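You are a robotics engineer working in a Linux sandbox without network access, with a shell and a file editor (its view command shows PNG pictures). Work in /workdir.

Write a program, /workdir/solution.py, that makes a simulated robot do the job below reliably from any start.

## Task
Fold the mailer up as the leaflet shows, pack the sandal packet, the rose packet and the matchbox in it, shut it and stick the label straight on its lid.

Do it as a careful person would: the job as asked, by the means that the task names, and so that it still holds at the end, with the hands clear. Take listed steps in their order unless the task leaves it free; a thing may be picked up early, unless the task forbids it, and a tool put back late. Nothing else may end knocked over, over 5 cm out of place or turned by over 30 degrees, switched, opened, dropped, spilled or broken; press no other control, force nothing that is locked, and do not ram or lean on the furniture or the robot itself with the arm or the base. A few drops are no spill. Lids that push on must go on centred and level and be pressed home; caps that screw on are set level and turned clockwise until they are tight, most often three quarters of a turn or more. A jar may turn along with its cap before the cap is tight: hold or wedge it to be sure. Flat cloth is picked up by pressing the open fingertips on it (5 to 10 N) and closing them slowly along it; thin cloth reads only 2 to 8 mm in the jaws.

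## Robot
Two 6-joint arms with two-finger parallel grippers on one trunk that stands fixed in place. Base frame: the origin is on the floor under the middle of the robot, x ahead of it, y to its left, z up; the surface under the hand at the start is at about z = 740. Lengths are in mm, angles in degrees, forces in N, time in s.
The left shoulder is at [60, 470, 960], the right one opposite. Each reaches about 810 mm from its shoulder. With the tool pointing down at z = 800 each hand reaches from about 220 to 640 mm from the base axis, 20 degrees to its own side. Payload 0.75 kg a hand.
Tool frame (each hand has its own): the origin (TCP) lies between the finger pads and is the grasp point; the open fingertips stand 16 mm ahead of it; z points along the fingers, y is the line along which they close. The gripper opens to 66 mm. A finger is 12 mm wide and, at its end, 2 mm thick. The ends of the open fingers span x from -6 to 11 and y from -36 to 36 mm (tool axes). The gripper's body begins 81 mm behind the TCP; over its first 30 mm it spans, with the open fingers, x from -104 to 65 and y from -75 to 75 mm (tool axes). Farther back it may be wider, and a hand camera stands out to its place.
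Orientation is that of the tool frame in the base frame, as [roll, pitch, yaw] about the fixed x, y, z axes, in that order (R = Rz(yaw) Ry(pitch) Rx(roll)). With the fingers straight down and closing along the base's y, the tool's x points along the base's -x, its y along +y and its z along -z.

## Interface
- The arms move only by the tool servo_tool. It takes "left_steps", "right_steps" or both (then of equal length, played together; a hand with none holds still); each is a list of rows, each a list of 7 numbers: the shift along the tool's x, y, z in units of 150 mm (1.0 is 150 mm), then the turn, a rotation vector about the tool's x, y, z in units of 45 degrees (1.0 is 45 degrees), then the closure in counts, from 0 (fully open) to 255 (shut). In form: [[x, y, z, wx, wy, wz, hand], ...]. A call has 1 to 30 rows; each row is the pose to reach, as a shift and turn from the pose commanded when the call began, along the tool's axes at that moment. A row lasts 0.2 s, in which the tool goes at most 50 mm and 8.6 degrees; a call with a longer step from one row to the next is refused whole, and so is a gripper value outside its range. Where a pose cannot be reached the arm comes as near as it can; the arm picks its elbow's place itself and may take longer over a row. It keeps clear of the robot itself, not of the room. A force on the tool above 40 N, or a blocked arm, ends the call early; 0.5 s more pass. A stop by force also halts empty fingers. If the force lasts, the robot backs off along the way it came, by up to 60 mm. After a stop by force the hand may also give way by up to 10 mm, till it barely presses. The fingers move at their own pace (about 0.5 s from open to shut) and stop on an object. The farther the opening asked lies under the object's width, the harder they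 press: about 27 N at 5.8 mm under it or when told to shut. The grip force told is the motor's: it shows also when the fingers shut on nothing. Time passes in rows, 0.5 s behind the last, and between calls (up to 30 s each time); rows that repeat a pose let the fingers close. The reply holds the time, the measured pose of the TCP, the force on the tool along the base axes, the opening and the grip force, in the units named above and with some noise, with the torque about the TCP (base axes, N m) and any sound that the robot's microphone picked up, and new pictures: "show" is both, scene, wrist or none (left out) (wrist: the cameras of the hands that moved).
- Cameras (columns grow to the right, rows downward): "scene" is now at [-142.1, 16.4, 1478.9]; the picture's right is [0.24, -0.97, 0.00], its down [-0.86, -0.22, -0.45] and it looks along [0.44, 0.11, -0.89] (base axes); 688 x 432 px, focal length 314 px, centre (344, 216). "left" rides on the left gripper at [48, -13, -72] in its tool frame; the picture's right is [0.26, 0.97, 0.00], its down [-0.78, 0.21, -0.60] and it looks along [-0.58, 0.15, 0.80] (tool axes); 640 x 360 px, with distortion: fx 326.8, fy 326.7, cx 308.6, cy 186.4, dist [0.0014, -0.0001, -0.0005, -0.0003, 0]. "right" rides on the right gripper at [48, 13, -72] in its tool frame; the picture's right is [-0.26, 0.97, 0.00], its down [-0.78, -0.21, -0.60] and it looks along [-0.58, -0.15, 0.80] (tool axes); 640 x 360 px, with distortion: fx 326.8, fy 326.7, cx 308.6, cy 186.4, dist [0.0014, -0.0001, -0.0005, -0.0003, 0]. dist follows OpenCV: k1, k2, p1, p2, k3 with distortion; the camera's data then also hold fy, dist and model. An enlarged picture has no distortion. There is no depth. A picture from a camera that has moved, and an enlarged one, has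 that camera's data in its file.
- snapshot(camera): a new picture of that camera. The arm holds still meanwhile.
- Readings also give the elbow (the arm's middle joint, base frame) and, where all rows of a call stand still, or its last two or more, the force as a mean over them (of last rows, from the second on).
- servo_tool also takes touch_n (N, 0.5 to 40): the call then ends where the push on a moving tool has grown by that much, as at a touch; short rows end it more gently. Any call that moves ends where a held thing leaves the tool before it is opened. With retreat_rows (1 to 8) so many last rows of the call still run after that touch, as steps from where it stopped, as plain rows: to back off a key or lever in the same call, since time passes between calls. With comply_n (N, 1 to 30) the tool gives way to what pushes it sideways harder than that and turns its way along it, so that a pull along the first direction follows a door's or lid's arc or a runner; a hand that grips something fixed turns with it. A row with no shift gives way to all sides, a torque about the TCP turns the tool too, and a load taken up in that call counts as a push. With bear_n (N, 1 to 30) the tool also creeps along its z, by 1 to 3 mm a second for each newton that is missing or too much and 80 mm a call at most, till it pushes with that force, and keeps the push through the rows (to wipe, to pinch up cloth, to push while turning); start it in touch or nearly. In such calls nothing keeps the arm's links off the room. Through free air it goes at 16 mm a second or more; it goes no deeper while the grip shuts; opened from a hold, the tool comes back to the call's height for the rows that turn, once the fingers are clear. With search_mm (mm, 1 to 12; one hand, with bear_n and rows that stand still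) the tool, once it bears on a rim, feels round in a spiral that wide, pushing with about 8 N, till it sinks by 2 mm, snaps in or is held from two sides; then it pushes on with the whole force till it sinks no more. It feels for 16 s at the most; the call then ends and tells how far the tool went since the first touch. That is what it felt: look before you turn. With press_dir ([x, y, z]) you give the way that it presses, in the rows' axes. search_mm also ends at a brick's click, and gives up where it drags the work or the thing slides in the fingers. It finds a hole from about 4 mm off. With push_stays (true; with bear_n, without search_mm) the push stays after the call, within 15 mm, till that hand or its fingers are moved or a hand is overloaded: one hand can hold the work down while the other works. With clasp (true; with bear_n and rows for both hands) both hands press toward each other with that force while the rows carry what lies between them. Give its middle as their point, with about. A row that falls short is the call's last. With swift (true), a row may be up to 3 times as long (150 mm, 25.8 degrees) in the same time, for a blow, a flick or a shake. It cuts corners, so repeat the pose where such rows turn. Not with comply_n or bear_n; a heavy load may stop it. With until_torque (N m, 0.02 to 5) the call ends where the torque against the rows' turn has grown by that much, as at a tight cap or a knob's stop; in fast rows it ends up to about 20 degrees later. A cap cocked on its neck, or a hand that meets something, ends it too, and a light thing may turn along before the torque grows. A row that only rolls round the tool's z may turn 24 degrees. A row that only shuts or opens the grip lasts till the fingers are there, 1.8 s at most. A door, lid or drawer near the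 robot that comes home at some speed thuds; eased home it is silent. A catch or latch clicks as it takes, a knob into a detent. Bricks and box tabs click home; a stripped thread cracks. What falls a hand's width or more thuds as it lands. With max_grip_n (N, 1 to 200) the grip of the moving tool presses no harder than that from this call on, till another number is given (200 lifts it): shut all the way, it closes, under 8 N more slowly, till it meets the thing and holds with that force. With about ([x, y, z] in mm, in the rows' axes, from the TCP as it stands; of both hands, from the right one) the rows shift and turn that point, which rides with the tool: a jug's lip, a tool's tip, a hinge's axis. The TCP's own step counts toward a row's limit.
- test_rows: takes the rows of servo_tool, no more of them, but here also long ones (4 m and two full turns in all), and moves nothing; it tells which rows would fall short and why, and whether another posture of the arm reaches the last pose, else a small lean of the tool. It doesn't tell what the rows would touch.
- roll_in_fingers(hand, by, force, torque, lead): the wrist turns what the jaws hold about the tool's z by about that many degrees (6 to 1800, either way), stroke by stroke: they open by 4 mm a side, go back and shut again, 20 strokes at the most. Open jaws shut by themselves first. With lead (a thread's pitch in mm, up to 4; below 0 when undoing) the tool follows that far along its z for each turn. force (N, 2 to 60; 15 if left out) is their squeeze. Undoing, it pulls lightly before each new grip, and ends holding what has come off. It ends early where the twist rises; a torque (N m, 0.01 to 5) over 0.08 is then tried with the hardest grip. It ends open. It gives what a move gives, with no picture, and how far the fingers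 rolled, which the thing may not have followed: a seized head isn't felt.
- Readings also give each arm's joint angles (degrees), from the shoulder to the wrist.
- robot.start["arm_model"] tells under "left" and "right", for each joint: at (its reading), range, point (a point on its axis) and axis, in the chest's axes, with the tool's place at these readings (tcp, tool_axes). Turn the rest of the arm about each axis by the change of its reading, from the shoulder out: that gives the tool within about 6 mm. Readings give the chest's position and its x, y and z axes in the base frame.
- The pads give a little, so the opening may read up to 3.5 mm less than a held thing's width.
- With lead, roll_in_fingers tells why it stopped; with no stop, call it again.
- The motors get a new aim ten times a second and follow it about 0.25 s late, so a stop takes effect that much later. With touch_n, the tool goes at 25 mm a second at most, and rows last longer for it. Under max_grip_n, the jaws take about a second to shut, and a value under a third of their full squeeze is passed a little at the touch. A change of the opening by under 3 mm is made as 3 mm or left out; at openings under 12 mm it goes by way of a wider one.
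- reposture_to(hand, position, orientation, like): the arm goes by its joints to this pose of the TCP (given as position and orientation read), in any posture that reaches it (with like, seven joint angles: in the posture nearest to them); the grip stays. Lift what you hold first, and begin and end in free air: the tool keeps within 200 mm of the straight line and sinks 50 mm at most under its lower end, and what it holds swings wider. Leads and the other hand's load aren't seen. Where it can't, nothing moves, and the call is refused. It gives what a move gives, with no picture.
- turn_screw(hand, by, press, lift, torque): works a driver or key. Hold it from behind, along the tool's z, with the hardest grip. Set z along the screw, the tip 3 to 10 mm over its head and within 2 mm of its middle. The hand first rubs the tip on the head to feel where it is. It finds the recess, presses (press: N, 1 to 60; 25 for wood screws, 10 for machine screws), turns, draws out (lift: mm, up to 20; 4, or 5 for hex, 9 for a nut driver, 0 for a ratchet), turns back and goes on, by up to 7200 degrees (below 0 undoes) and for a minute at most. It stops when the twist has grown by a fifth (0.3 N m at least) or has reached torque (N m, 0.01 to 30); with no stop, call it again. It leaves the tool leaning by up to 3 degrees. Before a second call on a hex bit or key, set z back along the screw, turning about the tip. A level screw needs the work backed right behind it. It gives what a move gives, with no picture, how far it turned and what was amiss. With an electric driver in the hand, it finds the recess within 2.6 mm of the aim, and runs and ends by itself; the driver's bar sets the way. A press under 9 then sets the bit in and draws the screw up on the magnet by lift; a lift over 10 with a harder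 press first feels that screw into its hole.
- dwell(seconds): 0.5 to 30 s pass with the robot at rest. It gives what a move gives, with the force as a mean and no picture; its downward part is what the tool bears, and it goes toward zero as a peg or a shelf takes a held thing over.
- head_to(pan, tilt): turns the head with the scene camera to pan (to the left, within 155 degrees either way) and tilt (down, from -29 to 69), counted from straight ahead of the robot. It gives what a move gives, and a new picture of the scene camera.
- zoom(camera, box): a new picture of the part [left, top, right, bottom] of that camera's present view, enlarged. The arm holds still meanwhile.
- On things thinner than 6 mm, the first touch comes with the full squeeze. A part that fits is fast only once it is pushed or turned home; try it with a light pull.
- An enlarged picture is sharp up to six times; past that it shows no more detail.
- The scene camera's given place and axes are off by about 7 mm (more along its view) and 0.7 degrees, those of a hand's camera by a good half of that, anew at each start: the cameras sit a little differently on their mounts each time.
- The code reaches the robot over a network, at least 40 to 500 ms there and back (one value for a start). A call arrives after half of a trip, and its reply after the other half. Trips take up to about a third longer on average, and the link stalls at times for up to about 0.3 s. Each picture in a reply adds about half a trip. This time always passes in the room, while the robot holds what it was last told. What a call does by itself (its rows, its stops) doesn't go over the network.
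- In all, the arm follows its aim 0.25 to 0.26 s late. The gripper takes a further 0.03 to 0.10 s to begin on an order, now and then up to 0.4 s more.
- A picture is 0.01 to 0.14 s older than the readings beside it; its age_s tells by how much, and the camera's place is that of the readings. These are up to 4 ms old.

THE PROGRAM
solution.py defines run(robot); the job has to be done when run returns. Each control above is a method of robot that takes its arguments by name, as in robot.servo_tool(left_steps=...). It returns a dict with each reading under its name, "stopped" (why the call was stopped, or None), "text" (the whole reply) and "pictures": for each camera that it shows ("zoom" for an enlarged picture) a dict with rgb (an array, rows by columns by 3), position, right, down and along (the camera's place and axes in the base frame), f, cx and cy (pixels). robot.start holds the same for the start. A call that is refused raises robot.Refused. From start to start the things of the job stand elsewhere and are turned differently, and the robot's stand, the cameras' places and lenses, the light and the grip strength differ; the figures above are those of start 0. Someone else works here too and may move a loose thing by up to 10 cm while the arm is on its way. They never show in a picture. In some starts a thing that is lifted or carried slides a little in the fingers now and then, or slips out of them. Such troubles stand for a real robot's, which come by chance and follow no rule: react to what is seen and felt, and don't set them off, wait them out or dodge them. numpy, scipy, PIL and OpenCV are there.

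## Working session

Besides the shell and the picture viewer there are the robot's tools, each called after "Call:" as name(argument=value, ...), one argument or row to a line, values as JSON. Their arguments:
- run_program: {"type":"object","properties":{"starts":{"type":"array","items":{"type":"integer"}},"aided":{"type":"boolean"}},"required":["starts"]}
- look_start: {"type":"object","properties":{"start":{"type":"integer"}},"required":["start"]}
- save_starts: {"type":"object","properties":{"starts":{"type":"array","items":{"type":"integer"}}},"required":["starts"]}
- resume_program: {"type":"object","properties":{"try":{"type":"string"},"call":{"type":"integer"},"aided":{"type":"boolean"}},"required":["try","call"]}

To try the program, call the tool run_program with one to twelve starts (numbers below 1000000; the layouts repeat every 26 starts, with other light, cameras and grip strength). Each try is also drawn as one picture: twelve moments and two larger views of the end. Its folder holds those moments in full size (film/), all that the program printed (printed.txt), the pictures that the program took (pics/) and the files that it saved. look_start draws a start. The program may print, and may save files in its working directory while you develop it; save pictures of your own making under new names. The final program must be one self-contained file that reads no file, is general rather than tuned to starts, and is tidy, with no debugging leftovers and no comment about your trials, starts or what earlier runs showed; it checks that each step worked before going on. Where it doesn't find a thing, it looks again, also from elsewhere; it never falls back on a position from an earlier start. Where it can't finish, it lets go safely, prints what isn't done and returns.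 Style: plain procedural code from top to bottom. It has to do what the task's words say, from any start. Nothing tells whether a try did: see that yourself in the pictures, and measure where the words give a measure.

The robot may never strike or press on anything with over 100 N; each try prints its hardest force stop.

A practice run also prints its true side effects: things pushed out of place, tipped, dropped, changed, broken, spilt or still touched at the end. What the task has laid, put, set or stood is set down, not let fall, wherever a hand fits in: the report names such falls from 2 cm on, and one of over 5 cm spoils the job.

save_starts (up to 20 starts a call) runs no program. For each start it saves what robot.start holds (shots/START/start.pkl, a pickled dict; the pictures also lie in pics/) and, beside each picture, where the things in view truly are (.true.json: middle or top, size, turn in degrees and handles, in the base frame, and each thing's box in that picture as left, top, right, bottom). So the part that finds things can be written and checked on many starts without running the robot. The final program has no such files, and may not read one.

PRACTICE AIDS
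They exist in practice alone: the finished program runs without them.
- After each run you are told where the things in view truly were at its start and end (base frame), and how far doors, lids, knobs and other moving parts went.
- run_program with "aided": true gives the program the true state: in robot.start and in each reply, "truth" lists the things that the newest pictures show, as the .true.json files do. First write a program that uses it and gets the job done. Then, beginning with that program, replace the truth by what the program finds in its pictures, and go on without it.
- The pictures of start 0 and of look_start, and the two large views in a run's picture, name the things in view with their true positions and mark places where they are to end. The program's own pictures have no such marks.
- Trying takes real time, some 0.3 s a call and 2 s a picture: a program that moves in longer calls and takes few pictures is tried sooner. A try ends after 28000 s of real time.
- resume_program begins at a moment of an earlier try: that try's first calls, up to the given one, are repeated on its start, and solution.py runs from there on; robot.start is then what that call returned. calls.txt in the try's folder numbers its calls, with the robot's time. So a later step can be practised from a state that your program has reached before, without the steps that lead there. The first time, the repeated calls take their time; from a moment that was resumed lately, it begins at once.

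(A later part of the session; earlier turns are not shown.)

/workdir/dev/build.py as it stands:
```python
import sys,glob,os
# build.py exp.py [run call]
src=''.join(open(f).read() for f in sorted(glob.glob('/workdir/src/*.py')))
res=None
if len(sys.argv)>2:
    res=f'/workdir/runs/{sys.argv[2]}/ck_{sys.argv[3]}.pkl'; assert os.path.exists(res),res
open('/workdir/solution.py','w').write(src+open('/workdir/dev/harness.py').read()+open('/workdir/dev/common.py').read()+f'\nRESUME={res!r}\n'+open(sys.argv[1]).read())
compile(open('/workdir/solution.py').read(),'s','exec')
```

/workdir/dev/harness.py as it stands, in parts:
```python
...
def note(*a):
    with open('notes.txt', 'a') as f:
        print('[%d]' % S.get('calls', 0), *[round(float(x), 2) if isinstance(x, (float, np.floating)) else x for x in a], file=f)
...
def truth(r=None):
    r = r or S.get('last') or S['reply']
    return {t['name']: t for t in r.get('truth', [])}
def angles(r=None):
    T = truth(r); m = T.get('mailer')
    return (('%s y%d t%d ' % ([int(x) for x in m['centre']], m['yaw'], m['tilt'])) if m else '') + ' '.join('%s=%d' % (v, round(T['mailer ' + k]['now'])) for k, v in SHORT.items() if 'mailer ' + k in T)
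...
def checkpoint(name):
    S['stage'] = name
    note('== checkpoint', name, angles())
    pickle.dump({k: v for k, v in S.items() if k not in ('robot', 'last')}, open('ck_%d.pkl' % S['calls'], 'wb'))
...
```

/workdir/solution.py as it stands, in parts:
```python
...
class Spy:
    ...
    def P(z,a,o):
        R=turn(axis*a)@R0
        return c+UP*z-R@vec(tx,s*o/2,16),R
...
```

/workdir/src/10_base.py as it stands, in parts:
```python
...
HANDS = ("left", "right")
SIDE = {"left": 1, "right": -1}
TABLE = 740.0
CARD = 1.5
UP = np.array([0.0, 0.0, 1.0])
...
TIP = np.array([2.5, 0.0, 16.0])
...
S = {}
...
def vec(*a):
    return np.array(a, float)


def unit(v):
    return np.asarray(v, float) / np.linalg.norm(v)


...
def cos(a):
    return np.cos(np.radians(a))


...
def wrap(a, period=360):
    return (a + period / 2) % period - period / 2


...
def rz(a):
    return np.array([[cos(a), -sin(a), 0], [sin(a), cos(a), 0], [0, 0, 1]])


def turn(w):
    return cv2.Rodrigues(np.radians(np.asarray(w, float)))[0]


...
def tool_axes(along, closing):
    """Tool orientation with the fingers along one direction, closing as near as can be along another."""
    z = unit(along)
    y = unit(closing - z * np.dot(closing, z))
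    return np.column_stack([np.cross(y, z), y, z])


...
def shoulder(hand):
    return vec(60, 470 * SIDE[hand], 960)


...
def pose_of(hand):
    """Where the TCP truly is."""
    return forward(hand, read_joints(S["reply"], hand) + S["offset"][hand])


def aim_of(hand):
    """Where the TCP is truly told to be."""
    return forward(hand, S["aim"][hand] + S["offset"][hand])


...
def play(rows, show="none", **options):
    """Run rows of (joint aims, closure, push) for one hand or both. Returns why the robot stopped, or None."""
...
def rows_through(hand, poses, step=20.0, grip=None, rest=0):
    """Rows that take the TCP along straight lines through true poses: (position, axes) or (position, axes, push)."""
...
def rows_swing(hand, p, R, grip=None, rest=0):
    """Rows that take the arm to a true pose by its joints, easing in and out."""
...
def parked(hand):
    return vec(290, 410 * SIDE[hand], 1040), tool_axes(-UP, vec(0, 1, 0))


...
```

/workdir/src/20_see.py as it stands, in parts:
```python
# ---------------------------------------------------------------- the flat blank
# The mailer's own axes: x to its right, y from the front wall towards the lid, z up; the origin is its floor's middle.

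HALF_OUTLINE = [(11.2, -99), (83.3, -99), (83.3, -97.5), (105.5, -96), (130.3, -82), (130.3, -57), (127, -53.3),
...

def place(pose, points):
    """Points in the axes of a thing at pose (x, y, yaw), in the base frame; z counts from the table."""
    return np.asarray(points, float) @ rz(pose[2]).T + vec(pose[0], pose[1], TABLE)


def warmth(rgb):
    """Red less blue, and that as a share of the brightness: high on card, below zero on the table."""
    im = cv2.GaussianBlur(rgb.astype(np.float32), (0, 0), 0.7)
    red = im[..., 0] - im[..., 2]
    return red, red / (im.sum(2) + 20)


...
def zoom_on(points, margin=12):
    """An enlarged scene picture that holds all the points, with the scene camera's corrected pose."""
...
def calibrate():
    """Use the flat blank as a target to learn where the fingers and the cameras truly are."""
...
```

View /workdir/view/a.png

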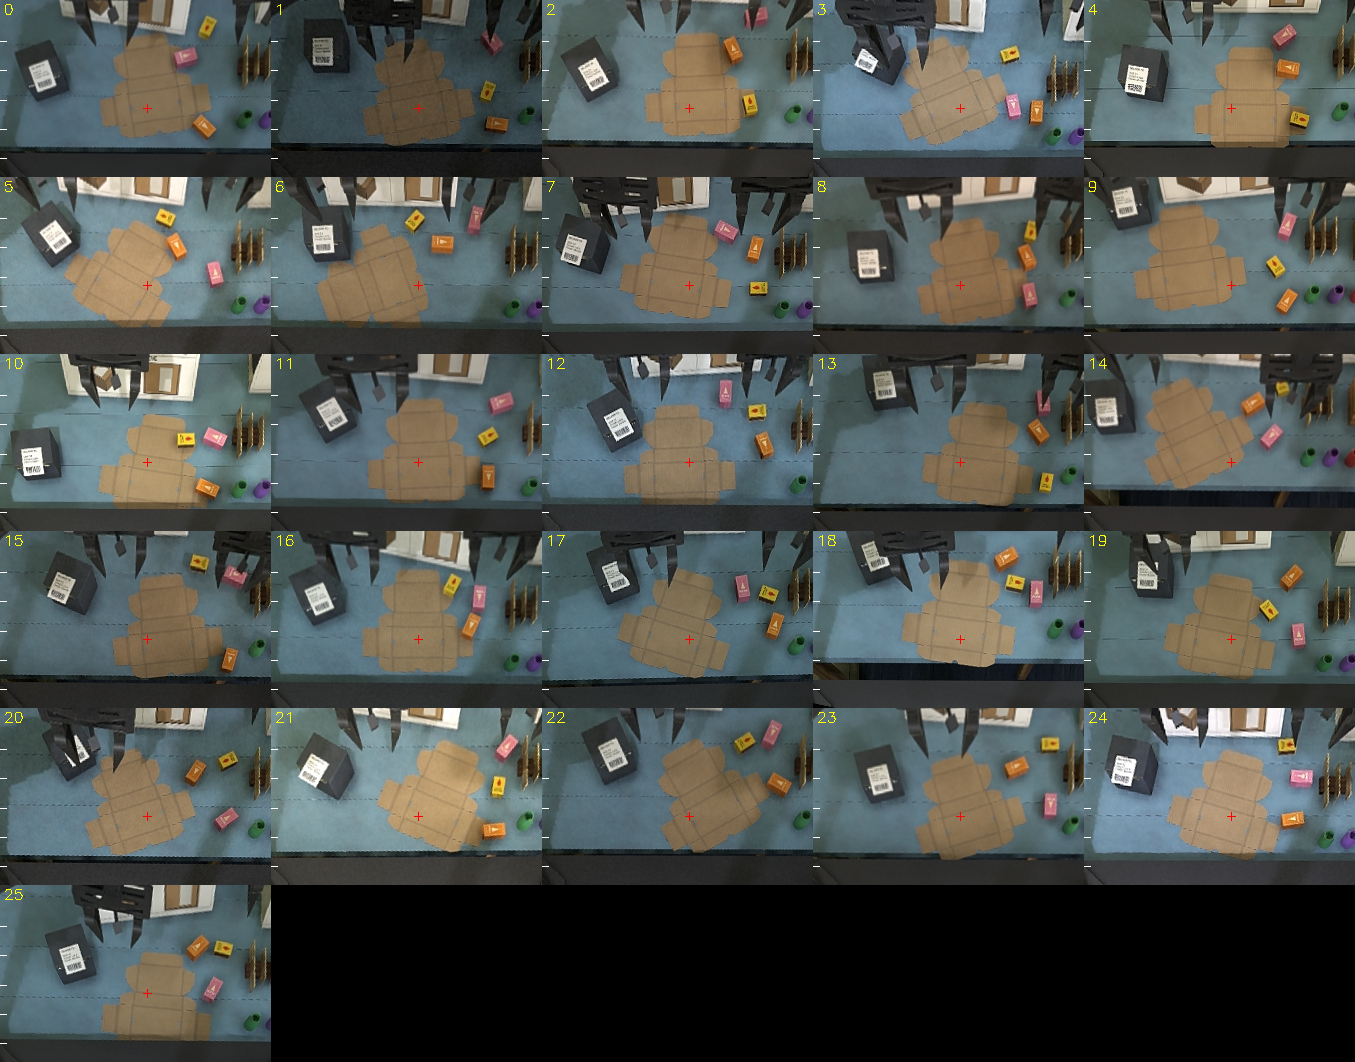

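```bash
cd /workdir
cat > src/15_box.py <<'E'


# ---------------------------------------------------------------- the mailer's shape
# Its own axes: x to its right, y from the front wall towards the lid, z up; the origin is its floor's middle.
# Each panel has a parent, a point on its crease, the way it sticks out from there, and its outline, all in the flat blank.

def mirrored(half):
    return half + [(-x, y) for x, y in half[::-1]]


def list_panels():
    notch = [(-9, -92), (-4, -88.5), (4, -88.5), (9, -92)]
    panels = {
        "floor": (None, (0, 0), (0, 1), mirrored([(85.7, -51), (85.7, 51)])),
        "front": ("floor", (0, -51), (0, -1), mirrored([(11.2, -99), (83.3, -99), (83.3, -51)]) + notch),
        "back": ("floor", (0, 51), (0, 1), mirrored([(83.3, 51), (83.3, 99)])),
        "lid": ("back", (0, 99), (0, 1), mirrored([(78, 99), (78, 198)])),
        "tuck": ("lid", (0, 198), (0, 1), mirrored([(73, 198), (73, 223), (71.6, 232.4), (65.3, 239.3), (55, 241.3)]))}
    ear = [(83.3, 52.5), (127, 53.3), (130.3, 57), (130.3, 82), (105.5, 96), (83.3, 97.5)]
    inner = [(138.7, -49.4), (184.9, -46.3), (184.9, -9.5), (187.8, -9), (187.8, 9), (184.9, 9.5), (184.9, 46.3), (138.7, 49.4)]
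    wing = [(78, 99), (80.3, 98.9), (90.7, 102.9), (100.8, 112.3), (109.5, 125.6), (117.5, 143), (117.5, 180.5), (78, 194)]
    for hand, s in SIDE.items():
        for name, parent, crease, outline in (
                ("front ear", "front", 83.3, [(x, -y) for x, y in ear[::-1]]), ("back ear", "back", 83.3, ear),
                ("outer", "floor", 85.7, [(85.7, -52), (133.8, -52), (133.8, 52), (85.7, 52)]),
                ("top", hand + " outer", 133.8, [(133.8, -49.4), (138.7, -49.4), (138.7, 49.4), (133.8, 49.4)]),
                ("inner", hand + " top", 138.7, inner), ("wing", "lid", 78, wing)):
            panels[hand + " " + name] = (parent, (-s * crease, 0), (-s, 0), [(-s * x, y) for x, y in outline[::-s]])
    return panels


PANELS = list_panels()


def folded(name, angles, points):
    """Where points of a panel, given in the flat blank, lie in the mailer's axes with the creases at these angles."""
    points = np.asarray(points, float)
    while name != "floor":
        parent, crease, out, _ = PANELS[name]
        pivot = vec(*crease, CARD / 2)
        points = (points - pivot) @ turn(np.cross(vec(*out, 0), UP) * angles.get(name, 0.0)).T + pivot
        name = parent
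    return points


def place(pose, points):
    """Points in the axes of a thing at pose (x, y, yaw), in the base frame; z counts from the table."""
    return np.asarray(points, float) @ rz(pose[2]).T + vec(pose[0], pose[1], TABLE)


def at(*point):
    """A point in the mailer's axes, in the base frame."""
    return place(S["box"], point)


def way(*direction):
    """A direction in the mailer's axes, in the base frame."""
    return rz(S["box"][2]) @ vec(*direction)
E
python3 - <<'E'
s=open('/workdir/src/20_see.py').read()
a=s.index('def place(pose'); b=s.index('def warmth')
s=s[:a]+s[b:]
s=s.replace("# The mailer's own axes: x to its right, y from the front wall towards the lid, z up; the origin is its floor's middle.\n","")
open('/workdir/src/20_see.py','w').write(s)
E
cat > dev/common.py <<'E'
LONG={'front':'front wall','back':'back wall','tuck':'tuck flap','lid':'lid',**{h+' '+a:h+' '+b for h in HANDS for a,b in (('front ear','front ear'),('back ear','back ear'),('outer','outer wall'),('top','wall top'),('inner','inner wall'),('wing','lid wing'))}}
def ang(name):
    t=truth().get('mailer '+LONG[name]); return t['now'] if t else np.nan
def close(tag,xs=(-190,190),ys=(-110,150),zs=(0,120)):
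    c=zoom_on([at(x,y,z) for x in xs for y in ys for z in zs]); note(tag,angles()); return c
def true_box():
    T=truth(); m=T['mailer']; x0=vec(m['centre'][0],m['centre'][1],m['yaw']); P=[(vec(0,0,0),vec(*m['centre']))]; A=[]
    for n,loc,ax in (('front wall',(0,-50.9,0),(-1,0,0)),('back wall',(0,50.9,0),(1,0,0)),('left outer wall',(-85.7,0,0),(0,1,0)),('right outer wall',(85.7,0,0),(0,-1,0))):
        t=T.get('mailer '+n)
        if t: P.append((vec(*loc),vec(*t['pivot']))); A.append((vec(*ax),vec(*t['axis'])))
    return least_squares(lambda x:np.concatenate([(place(x,a)-b)[:2] for a,b in P]+[(rz(x[2])@a-b)[:2]*100 for a,b in A]+[[x[2]-x0[2]]]),x0).x
def follow_truth():
    if 'mailer' not in truth(): note('no truth'); return
    S.setdefault('bias',S['box']-true_box()); S['box']=true_box()+S['bias']
    S.setdefault('angles',{}).update({n:ang(n) for n in LONG if ang(n)==ang(n)})
def mf(p): return rz(S['box'][2]).T@(p-at(0,0,0))
E
cat > src/30_fold.py <<'E'


# ---------------------------------------------------------------- hand poses

def counts(opening):
    return int(round(np.clip(255 * (1 - opening / 66), 0, 255)))


def opening_of(hand):
    return S["reply"][hand + "_opening"]


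def leaning(towards, closing, mount):
    """Tool axes from directions in the mailer's axes: where the wrist lies from the fingertips, the line along
    which the fingers close, and the side on which the bulky camera mount is to stand."""
    R = tool_axes(-way(*towards), way(*closing))
    return R if R[:, 0] @ way(*mount) < 0 else R @ rz(180)


def tip_at(point, R, side=0, opening=0.0):
    """TCP pose that puts a fingertip (that on the side of a direction, or the middle of both) at a point."""
    finger = np.sign(R[:, 1] @ side) if np.ndim(side) else 0
    return point - R @ (TIP + vec(0, finger * opening / 2, 0)), R


def tip_of(hand, side=0):
    p, R = pose_of(hand)
    return p - tip_at(np.zeros(3), R, side, opening_of(hand))[0]


def corner_drop(R):
    """How far a fingertip's lower corner lies under the middle of its end."""
    return 5 * abs(R[2, 0])


def move(hand, poses, step=20.0, opening=None, rest=0, **options):
    grip = None if opening is None else counts(opening)
    return play({hand: rows_through(hand, poses, step, grip, rest)}, **options)


def swing(hand, pose, opening=None, **options):
    return play({hand: rows_swing(hand, *pose, None if opening is None else counts(opening))}, **options)


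def shifted(pose, by):
    return pose[0] + by, pose[1]


def wait(seconds):
    S["reply"] = S["robot"].dwell(seconds=seconds)


def park(*hands):
    play({hand: rows_swing(hand, *parked(hand)) for hand in hands})


# ---------------------------------------------------------------- folding

def press_floor(hand, x, y, towards, opening, force):
    """Set both fingertips on the mailer's floor and press it to the table."""
    R = leaning(towards, np.cross(towards, UP), UP - vec(*towards) * (1, 1, 0))
    pose = tip_at(at(x, y, CARD + corner_drop(R)), R)
    swing(hand, shifted(pose, UP * 85), opening, max_grip_n=200)
    move(hand, [shifted(pose, UP * 10)], rest=2)
    move(hand, [pose, (*pose, -UP * force)], step=4, rest=1)
    return pose


def let_go_of_floor(hand):
    pose = aim_of(hand)
    play({hand: rows_through(hand, [pose, shifted(pose, UP * 8)], 4)})
    move(hand, [shifted(pose, UP * 85)])


def drag(hand, goal):
    """Slide the mailer over the table to a pose."""
    out = rz(-S["box"][2]) @ unit((shoulder(hand) - (at(0, 0, 0) + place(goal, (0, 0, 0))) / 2) * (1, 1, 0))
    p, R = press_floor(hand, 0, 0, out * 0.3 + UP, 64, 7)
    start, change = S["box"], vec(*(goal - S["box"])[:2], wrap(goal[2] - S["box"][2]))
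    path = [(place(start + change * t, (0, 0, 0)) + rz(change[2] * t) @ (p - at(0, 0, 0)), rz(change[2] * t) @ R, -UP * 7)
            for t in np.linspace(0.2, 1, 5)]
    move(hand, path, step=8, rest=2)
    let_go_of_floor(hand)
    S["box"] = start + change


def pry(hand, edge, out, length, mount, top, start=0.0, gap=5.0, force=7, hold=0):
    """Bend a flap up with one hand: one fingertip presses the card down just inside the crease, the other pinches
    the flap's edge towards it, and the hand tilts about the first. Tells whether the edge came along."""
    out = vec(*out)
    pivot = at(*edge, CARD) - way(*out) * (length + 3.5)
    upright, axis, down = leaning(UP, out, mount), np.cross(way(*out), UP), -UP * 13
    width = length * cos(start) + 3.5

    def pose(tilt, opening, height=0.0):
        return tip_at(pivot + UP * height, turn(axis * tilt) @ upright, -way(*out), opening)

    wide = width + gap
    swing(hand, pose(0, wide, 70), wide, max_grip_n=200)
    move(hand, [pose(-1.5, wide, 10)], rest=2)
    move(hand, [pose(-1.5, wide), (*pose(-1.5, wide), down)], step=4, rest=1)
    move(hand, [(*pose(-1.5, width), down)], opening=width - 8, rest=6, max_grip_n=force, show="wrist")
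    pinched = opening_of(hand)
    move(hand, [(*pose(tilt, pinched), down) for tilt in np.linspace(3, top, 5)], step=4, show="wrist")
    held = S["reply"][hand + "_grasp_force"] > 2
    note("pry", width, pinched, opening_of(hand), S["reply"][hand + "_grasp_force"], angles())
    if held and hold:
        wait(hold)
    move(hand, [(*pose(top, pinched + 5), down)], opening=pinched + 5, rest=1, max_grip_n=200)
    move(hand, [pose(top * 0.6, pinched + 5), pose(0, pinched + 5, 12), pose(0, pinched + 5, 70)], step=12)
    return held
E
cat > dev/e4.py <<'E'
def experiment():
    calibrate(); follow_truth(); checkpoint('cal')
    for i in range(2):
        drag('right',vec(360,0,-90)); park('right'); c=close('dragged'); follow_truth(); note(S['box'])
        if abs(S['box']-(360,0,-90)).max()<4: break
    checkpoint('placed')
    pry('right',(40,-99),(0,-1,0),48,(-1,0,0),20,hold=0); follow_truth()
    pry('right',(40,-99),(0,-1,0),48,(-1,0,0),28,start=8,force=9,hold=3); follow_truth(); checkpoint('front pried')
    pry('right',(97,96.6),(0,1,0),45.6,(-1,0,0),22,gap=3); follow_truth()
    pry('right',(97,96.6),(0,1,0),45.6,(-1,0,0),28,gap=3,start=8,force=9,hold=3); follow_truth(); checkpoint('back pried')
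    pry('right',(185,25),(1,0,0),51,(0,1,0),22); follow_truth()
    pry('right',(185,25),(1,0,0),51,(0,1,0),28,start=8,force=9,hold=3); follow_truth(); park('right'); close('end'); checkpoint('side pried')
E
python3 dev/build.py dev/e4.py
```

```text
(no output)
```

Call:
run_program(
  starts=[13],
  aided=true,
)

```text
start 13: the program ran to its end; ended at 228 s after 86 calls; force stops 0; side effects: none; picture: runs/019_start13/film.png
truly, at the start (base frame, mm): mailer middle [345.0, -61.0, 741.0], turned -97.0 degrees; sandal packet middle [479.0, -261.0, 751.0], turned 126.0 degrees; mailer inside top [349.0, -62.0, 742.0], turned -97.0 degrees; rose packet middle [578.0, -277.0, 751.0], turned -85.0 degrees; matchbox middle [311.0, -288.0, 748.0], turned -100.0 degrees; label middle [575.0, 231.0, 815.0], turned -82.0 degrees; mailer right inner wall middle [326.0, -222.0, 741.0], turned to 0.0 degrees (shut 90.0, open 0.0); mailer right wall top middle [329.0, -197.0, 741.0], turned to -0.0 degrees (shut 90.0, open 0.0); mailer right outer wall middle [332.0, -170.0, 741.0], turned to -0.0 degrees (shut 90.0, open 0.0); mailer right back ear middle [405.0, -174.0, 741.0], turned to 0.0 degrees (shut 90.0, open 0.0); green pot middle [330.0, -360.0, 762.0], turned -90.0 degrees; mailer right front ear middle [260.0, -157.0, 741.0], turned to -0.0 degrees (shut 90.0, open 0.0); mailer right lid wing middle [483.0, -173.0, 741.0], turned to 0.0 degrees (shut 90.0, open 0.0); mailer back wall middle [419.0, -70.0, 741.0], turned to -0.0 degrees (shut 90.0, open 0.0); mailer front wall middle [271.0, -52.0, 741.0], turned to 0.0 degrees (shut 90.0, open 0.0); mailer left front ear middle [284.0, 52.0, 741.0], turned to -0.0 degrees (shut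 90.0, open 0.0)
truly, at the end (base frame, mm): mailer middle [360.0, -8.0, 741.0], turned -92.0 degrees; sandal packet middle [479.0, -261.0, 751.0], turned 126.0 degrees; mailer inside top [364.0, -8.0, 742.0], turned -92.0 degrees; rose packet middle [578.0, -277.0, 751.0], turned -85.0 degrees; matchbox middle [311.0, -288.0, 748.0], turned -100.0 degrees; label middle [575.0, 231.0, 815.0], turned -82.0 degrees; purple pot middle [330.0, -436.0, 762.0], turned -90.0 degrees; green pot middle [330.0, -360.0, 762.0], turned -90.0 degrees; red pot middle [330.0, -512.0, 762.0], turned -90.0 degrees; yellow pot middle [330.0, -588.0, 762.0], turned -90.0 degrees; short divider middle [515.0, -431.0, 761.0], turned 0.0 degrees; short divider middle [515.0, -395.0, 761.0], turned 0.0 degrees; long divider middle [515.0, -359.0, 761.0], turned 0.0 degrees; mailer right inner wall middle [354.0, -169.0, 744.0], turned to 7.5 degrees (shut 90.0, open 0.0); mailer left inner wall middle [365.0, 154.0, 741.0], turned to -0.0 degrees (shut 90.0, open 0.0); gift box middle [515.0, -590.0, 777.0], turned -90.0 degrees
truly, parts that move: mailer right inner wall turns from 90 (shut) to 0 (open) degrees: 0 at the start, -0.3 to 24 on the way, 7.5 at the end; mailer right wall top turns from 90 (shut) to 0 (open) degrees: -0 at the start, -0 to 13 on the way, 0.8 at the end; mailer right outer wall turns from 90 (shut) to 0 (open) degrees: -0 at the start, -0.1 to 0.1 on the way, -0 at the end; mailer right back ear turns from 90 (shut) to 0 (open) degrees: 0 at the start, 0 to 0.9 on the way, 0.8 at the end; mailer right front ear turns from 90 (shut) to 0 (open) degrees: -0 at the start, -0 to 0.1 on the way, 0.1 at the end; mailer right lid wing turns from 90 (shut) to 0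 (open) degrees: 0 at the start, 0 to 0 on the way, 0 at the end; mailer back wall turns from 90 (shut) to 0 (open) degrees: -0 at the start, -0 to 0.4 on the way, -0 at the end; mailer front wall turns from 90 (shut) to 0 (open) degrees: 0 at the start, 0 to 38.4 on the way, 15.8 at the end
```

```bash
cd /workdir && cut -c1-200 $(ls -d runs/* | tail -1)/notes.txt
```

```text
[24] calibrated [6, 6] 0.29 [351.8 -58.3 -96.4] {'left': array([ 1.5, -0.2,  0.4, -2.3, -0.5, -1.1]), 'right': array([-0.3, -0. , -0. ,  2.2, -2.9, -0.7])}
[24] == checkpoint cal [345, -61, 741] y-97 t0 oR=0 tR=0 iR=0
[32] dragged [362, -12, 741] y-94 t0 iL=0 iR=0
[32] [368.7  -9.3 -93.5]
[40] dragged [362, -9, 741] y-94 t0 iL=0 iR=0
[40] [368.7  -6.3 -93.5]
[40] == checkpoint placed [362, -9, 741] y-94 t0 iL=0 iR=0
[45] pry 51.5 51.8 51.0 6.1 [362, -9, 741] y-94 t0 F=24 B=0 eLF=0 eRF=0 eRB=0 oL=0 oR=0 tL=0 tR=0 iR=0
[52] pry 51.03 52.2 49.8 5.9 [362, -9, 741] y-94 t0 F=38 B=0 eLF=0 eRF=0 eRB=0 oL=0 oR=0 tL=0 tR=0 iR=0
[55] == checkpoint front pried [365, -8, 741] y-94 t0 F=16 B=0 eLF=0 eRF=0 eRB=0 oL=0 oR=0 tL=0 tR=0 iR=0
[60] pry 49.1 48.0 40.5 0.1 [366, -8, 741] y-94 t0 F=16 B=0 eRF=0 eRB=1 oR=0 tR=0 iR=0 lid=0 tuck=0 wR=0
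[67] pry 48.66 49.0 38.7 0.0 [362, -9, 741] y-93 t0 F=16 B=0 eRF=0 eRB=1 oR=0 tR=0 iR=0 lid=0 tuck=0 wR=0
[69] == checkpoint back pried [359, -10, 741] y-92 t0 F=16 B=0 eRF=0 eRB=1 oR=0 tR=0 iR=0 lid=0 tuck=0 wR=0
[74] pry 54.5 54.1 53.0 4.2 [359, -11, 741] y-92 t0 F=16 B=0 eRF=0 eRB=1 oR=0 tR=13 iR=14 lid=0 wR=0
[81] pry 54.0 54.9 52.6 6.2 [359, -11, 741] y-92 t0 F=16 B=0 eRF=0 eRB=1 oR=0 tR=12 iR=22 lid=0 wR=0
[86] end [360, -8, 741] y-92 t0 iL=0 iR=8
[86] == checkpoint side pried [360, -8, 741] y-92 t0 iL=0 iR=8
```

```bash
cd /workdir && ls . src dev runs && wc -l src/*.py dev/*.py
```

```text
.:
dev
pics
runs
shots
solution.py
src
start0
view

dev:
build.py
cal0.py
cal1.py
common.py
e1.py
e2.py
e3.py
e4.py
fingfit.py
geom.py
harness.py
load.py
mk.py
mont.py
rect.py
tile.py

runs:
003_start9
004_start9
005_start1
005_start7
006_start7
007_start7
008_start7
009_start7
010_start7
011_start7
012_start7
013_start7
014_start7
015_start7
016_start7
017_start7
018_start7
019_start13

src:
10_base.py
15_box.py
20_see.py
30_fold.py
  248 src/10_base.py
   58 src/15_box.py
  268 src/20_see.py
  111 src/30_fold.py
    8 dev/build.py
   69 dev/cal0.py
   49 dev/cal1.py
   16 dev/common.py
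   18 dev/e1.py
   41 dev/e2.py
   10 dev/e3.py
   12 dev/e4.py
   46 dev/fingfit.py
   20 dev/geom.py
   58 dev/harness.py
   14 dev/load.py
    8 dev/mk.py
   15 dev/mont.py
   10 dev/rect.py
   11 dev/tile.py
 1090 total
```

```bash
cd /workdir && cat src/10_base.py src/15_box.py
```

```text
import cv2
import numpy as np
from scipy.ndimage import map_coordinates
from scipy.optimize import least_squares
from scipy.spatial.transform import Rotation

HANDS = ("left", "right")
SIDE = {"left": 1, "right": -1}
TABLE = 740.0
CARD = 1.5
UP = np.array([0.0, 0.0, 1.0])
OPEN, SHUT = 0, 255
TIP = np.array([2.5, 0.0, 16.0])
UPPER_ARM, UPPER_ARM_LEAN, FOREARM, HAND = 305.9, 11.31, 300.0, 199.7
JOINT_LOW = np.array([-172, -100, 6, -170, -100, -171])
JOINT_HIGH = np.array([172, 68, 174, 170, 122, 171])
TOOL_IN_ARM = np.array([[0.0, 0, 1], [0, 1, 0], [-1, 0, 0]])

STIFFNESS = np.array([1.2, 4.6, 4.0, 1.2, 2.0, 0.15])
LAG_MIDDLE = np.array([0.0, -0.45, 0.25, 0.0, -0.3, 0.0])
LAG_SWING = np.array([0.17, 0.68, 0.45, 0.25, 0.25, 0.3])

S = {}


class Failed(Exception):
    """A step of the job could not be done."""


# ---------------------------------------------------------------- geometry

def vec(*a):
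    return np.array(a, float)


def unit(v):
    return np.asarray(v, float) / np.linalg.norm(v)


def sin(a):
    return np.sin(np.radians(a))


def cos(a):
    return np.cos(np.radians(a))


def atan2(y, x):
    return np.degrees(np.arctan2(y, x))


def wrap(a, period=360):
    return (a + period / 2) % period - period / 2


def rx(a):
    return np.array([[1, 0, 0], [0, cos(a), -sin(a)], [0, sin(a), cos(a)]])


def ry(a):
    return np.array([[cos(a), 0, sin(a)], [0, 1, 0], [-sin(a), 0, cos(a)]])


def rz(a):
    return np.array([[cos(a), -sin(a), 0], [sin(a), cos(a), 0], [0, 0, 1]])


def turn(w):
    return cv2.Rodrigues(np.radians(np.asarray(w, float)))[0]


def turn_of(R):
    return Rotation.from_matrix(R).as_rotvec(degrees=True)


def tool_axes(along, closing):
    """Tool orientation with the fingers along one direction, closing as near as can be along another."""
    z = unit(along)
    y = unit(closing - z * np.dot(closing, z))
    return np.column_stack([np.cross(y, z), y, z])


# ---------------------------------------------------------------- arm kinematics

def shoulder(hand):
    return vec(60, 470 * SIDE[hand], 960)


def forward(hand, q):
    """TCP pose for the joints: waist, shoulder, elbow, forearm roll, wrist pitch, wrist roll."""
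    waist = rz(q[0])
    fore = waist @ ry(q[1] + q[2] - 90)
    R = fore @ rx(q[3]) @ ry(q[4]) @ rx(q[5]) @ TOOL_IN_ARM
    elbow = shoulder(hand) + waist @ ry(q[1] + UPPER_ARM_LEAN) @ UP * UPPER_ARM
    return elbow + fore[:, 0] * FOREARM + R[:, 2] * HAND, R


def inverse(hand, p, R):
    """Joints for a TCP pose, with the elbow up and the wrist bent down."""
    w = p - R[:, 2] * HAND - shoulder(hand)
    d = np.linalg.norm(w)
    at_shoulder = np.degrees(np.arccos(np.clip((UPPER_ARM**2 + d * d - FOREARM**2) / (2 * UPPER_ARM * d), -1, 1)))
    at_elbow = np.degrees(np.arccos(np.clip((UPPER_ARM**2 + FOREARM**2 - d * d) / (2 * UPPER_ARM * FOREARM), -1, 1)))
    q0 = atan2(w[1], w[0])
    q1 = atan2(np.hypot(w[0], w[1]), w[2]) - at_shoulder - UPPER_ARM_LEAN
    q2 = 180 - at_elbow + UPPER_ARM_LEAN
    M = (rz(q0) @ ry(q1 + q2 - 90)).T @ R @ TOOL_IN_ARM.T
    return vec(q0, q1, q2, atan2(M[1, 0], -M[2, 0]), atan2(np.hypot(M[1, 0], M[2, 0]), M[0, 0]), atan2(M[0, 1], M[0, 2]))


def read_pose(reply, hand):
    angles = reply[hand + "_orientation"]
    return vec(*reply[hand + "_position"]), Rotation.from_euler("xyz", angles, degrees=True).as_matrix()


def read_joints(reply, hand):
    return inverse(hand, *read_pose(reply, hand))


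def pose_of(hand):
    """Where the TCP truly is."""
    return forward(hand, read_joints(S["reply"], hand) + S["offset"][hand])


def aim_of(hand):
    """Where the TCP is truly told to be."""
    return forward(hand, S["aim"][hand] + S["offset"][hand])


def joints_for(hand, p, R):
    return inverse(hand, p, R) - S["offset"][hand]


def reachable(hand, p, R):
    q = joints_for(hand, p, R)
    return bool(np.all(q > JOINT_LOW) and np.all(q < JOINT_HIGH) and q[2] > 22 and q[4] > 8)


# ---------------------------------------------------------------- moving

def begin(robot):
    S.update(robot=robot, reply=robot.start, offset={h: np.zeros(6) for h in HANDS}, grip={h: OPEN for h in HANDS},
             command={}, aim={}, push={}, heading={})
    for hand in HANDS:
        take_reading_as_aim(hand)


def take_reading_as_aim(hand):
    S["command"][hand] = S["aim"][hand] = read_joints(S["reply"], hand)
    S["push"][hand], S["heading"][hand] = np.zeros(3), np.zeros(6)


def wind_up(hand, q, push):
    """How far the soft joints must be told past their place for the fingertips to push with that force."""
    if not push.any():
        return np.zeros(6)
    tips = [p + R @ TIP for p, R in (forward(hand, q + d) for d in np.vstack([np.zeros(6), np.eye(6) * 0.01]))]
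    return (np.array(tips[1:]) - tips[0]) @ push / (1000 * np.radians(0.01)) / STIFFNESS


def led(hand, path):
    """Commands for rows: each joint is told ahead of its aim by what load, friction and weight hold it back."""
    before, heading, out = S["aim"][hand] + wind_up(hand, S["aim"][hand], S["push"][hand]), S["heading"][hand], []
    for q, grip, push in path:
        loaded = q + wind_up(hand, q, push)
        heading = np.clip(heading + (loaded - before) / 0.12, -1, 1)
        out.append(dict(command=loaded + LAG_MIDDLE + LAG_SWING * heading, grip=grip, aim=q, push=push, heading=heading))
        before = loaded
    return out


def play(rows, show="none", **options):
    """Run rows of (joint aims, closure, push) for one hand or both. Returns why the robot stopped, or None."""
    rows = {hand: led(hand, path) for hand, path in rows.items()}
    count = max(len(r) for r in rows.values())
    for first in range(0, count, 30):
        steps, last = {}, {}
        for hand, path in rows.items():
            p0, R0 = forward(hand, S["command"][hand])
            steps[hand + "_steps"] = []
            for k in range(first, min(count, first + 30)):
                last[hand] = path[min(k, len(path) - 1)]
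                p, R = forward(hand, last[hand]["command"])
                row = [*(R0.T @ (p - p0) / 150), *(turn_of(R0.T @ R) / 45), last[hand]["grip"]]
                steps[hand + "_steps"].append([float(x) for x in row])
        reply = S["robot"].servo_tool(show=show if first + 30 >= count else "none", **steps, **options)
        S["reply"] = reply
        why = reply["stopped"] or next((v for k, v in reply.items() if "out of reach" in k), None)
        for hand in rows:
            for name, value in last[hand].items():
                S[name][hand] = value
            if why:
                take_reading_as_aim(hand)
        if why:
            return why
    return None


def rows_through(hand, poses, step=20.0, grip=None, rest=0):
    """Rows that take the TCP along straight lines through true poses: (position, axes) or (position, axes, push)."""
    grip = S["grip"][hand] if grip is None else grip
    (p0, R0), f0 = aim_of(hand), S["push"][hand]
    rows = []
    for p, R, *push in poses:
        w, f = turn_of(R0.T @ R), push[0] if push else np.zeros(3)
        n = int(max(np.linalg.norm(p - p0) / step, np.linalg.norm(w) / min(5.5, step * 0.7),
                    np.linalg.norm(f - f0) / 4, 0.5) + 0.999)
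        for t in np.arange(1, n + 1) / n:
            rows.append((joints_for(hand, p0 + (p - p0) * t, R0 @ turn(w * t)), grip, f0 + (f - f0) * t))
        p0, R0, f0 = p, R, f
    return rows + rows[-1:] * rest


def rows_swing(hand, p, R, grip=None, rest=0):
    """Rows that take the arm to a true pose by its joints, easing in and out."""
    grip = S["grip"][hand] if grip is None else grip
    q0, q1 = S["aim"][hand], joints_for(hand, p, R)
    poses = [forward(hand, q0 + (q1 - q0) * t) for t in np.linspace(0, 1, 11)]
    rate = max(max(np.linalg.norm(b[0] - a[0]) / 42, np.linalg.norm(turn_of(a[1].T @ b[1])) / 7.2)
               for a, b in zip(poses, poses[1:]))
    speeds = np.r_[0.5, np.ones(int(rate * 10)), 0.5, 0.2]
    rows = [(q0 + (q1 - q0) * t, grip, np.zeros(3)) for t in np.cumsum(speeds) / speeds.sum()]
    return rows + rows[-1:] * rest


def parked(hand):
    return vec(290, 410 * SIDE[hand], 1040), tool_axes(-UP, vec(0, 1, 0))


# ---------------------------------------------------------------- cameras

def camera_of(picture):
    axes = np.column_stack([picture["right"], picture["down"], picture["along"]])
    return dict(picture, p=vec(*picture["position"]), R=Rotation.from_matrix(axes).as_matrix())


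def project(cam, points):
    d = (points - cam["p"]) @ cam["R"]
    x, y = d[..., 0] / d[..., 2], d[..., 1] / d[..., 2]
    if cam.get("dist") is not None:
        k, r = cam["dist"], x * x + y * y
        s = 1 + k[0] * r + k[1] * r * r
        x, y = (x * s + 2 * k[2] * x * y + k[3] * (r + 2 * x * x), y * s + k[2] * (r + 2 * y * y) + 2 * k[3] * x * y)
    return np.stack([cam["cx"] - 0.5 + cam["f"] * x, cam["cy"] - 0.5 + cam.get("fy", cam["f"]) * y], -1)


def nudged(cam, x):
    return dict(cam, p=cam["p"] + x[:3], R=turn(x[3:]) @ cam["R"])


# ---------------------------------------------------------------- the mailer's shape
# Its own axes: x to its right, y from the front wall towards the lid, z up; the origin is its floor's middle.
# Each panel has a parent, a point on its crease, the way it sticks out from there, and its outline, all in the flat blank.

def mirrored(half):
    return half + [(-x, y) for x, y in half[::-1]]


def list_panels():
    notch = [(-9, -92), (-4, -88.5), (4, -88.5), (9, -92)]
    panels = {
        "floor": (None, (0, 0), (0, 1), mirrored([(85.7, -51), (85.7, 51)])),
        "front": ("floor", (0, -51), (0, -1), mirrored([(11.2, -99), (83.3, -99), (83.3, -51)]) + notch),
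        "back": ("floor", (0, 51), (0, 1), mirrored([(83.3, 51), (83.3, 99)])),
        "lid": ("back", (0, 99), (0, 1), mirrored([(78, 99), (78, 198)])),
        "tuck": ("lid", (0, 198), (0, 1), mirrored([(73, 198), (73, 223), (71.6, 232.4), (65.3, 239.3), (55, 241.3)]))}
    ear = [(83.3, 52.5), (127, 53.3), (130.3, 57), (130.3, 82), (105.5, 96), (83.3, 97.5)]
    inner = [(138.7, -49.4), (184.9, -46.3), (184.9, -9.5), (187.8, -9), (187.8, 9), (184.9, 9.5), (184.9, 46.3), (138.7, 49.4)]
    wing = [(78, 99), (80.3, 98.9), (90.7, 102.9), (100.8, 112.3), (109.5, 125.6), (117.5, 143), (117.5, 180.5), (78, 194)]
    for hand, s in SIDE.items():
        for name, parent, crease, outline in (
                ("front ear", "front", 83.3, [(x, -y) for x, y in ear[::-1]]), ("back ear", "back", 83.3, ear),
                ("outer", "floor", 85.7, [(85.7, -52), (133.8, -52), (133.8, 52), (85.7, 52)]),
                ("top", hand + " outer", 133.8, [(133.8, -49.4), (138.7, -49.4), (138.7, 49.4), (133.8, 49.4)]),
                ("inner", hand + " top", 138.7, inner), ("wing", "lid", 78, wing)):
            panels[hand + " " + name] = (parent, (-s * crease, 0), (-s, 0), [(-s * x, y) for x, y in outline[::-s]])
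    return panels


PANELS = list_panels()


def folded(name, angles, points):
    """Where points of a panel, given in the flat blank, lie in the mailer's axes with the creases at these angles."""
    points = np.asarray(points, float)
    while name != "floor":
        parent, crease, out, _ = PANELS[name]
        pivot = vec(*crease, CARD / 2)
        points = (points - pivot) @ turn(np.cross(vec(*out, 0), UP) * angles.get(name, 0.0)).T + pivot
        name = parent
    return points


def place(pose, points):
    """Points in the axes of a thing at pose (x, y, yaw), in the base frame; z counts from the table."""
    return np.asarray(points, float) @ rz(pose[2]).T + vec(pose[0], pose[1], TABLE)


def at(*point):
    """A point in the mailer's axes, in the base frame."""
    return place(S["box"], point)


def way(*direction):
    """A direction in the mailer's axes, in the base frame."""
    return rz(S["box"][2]) @ vec(*direction)
```

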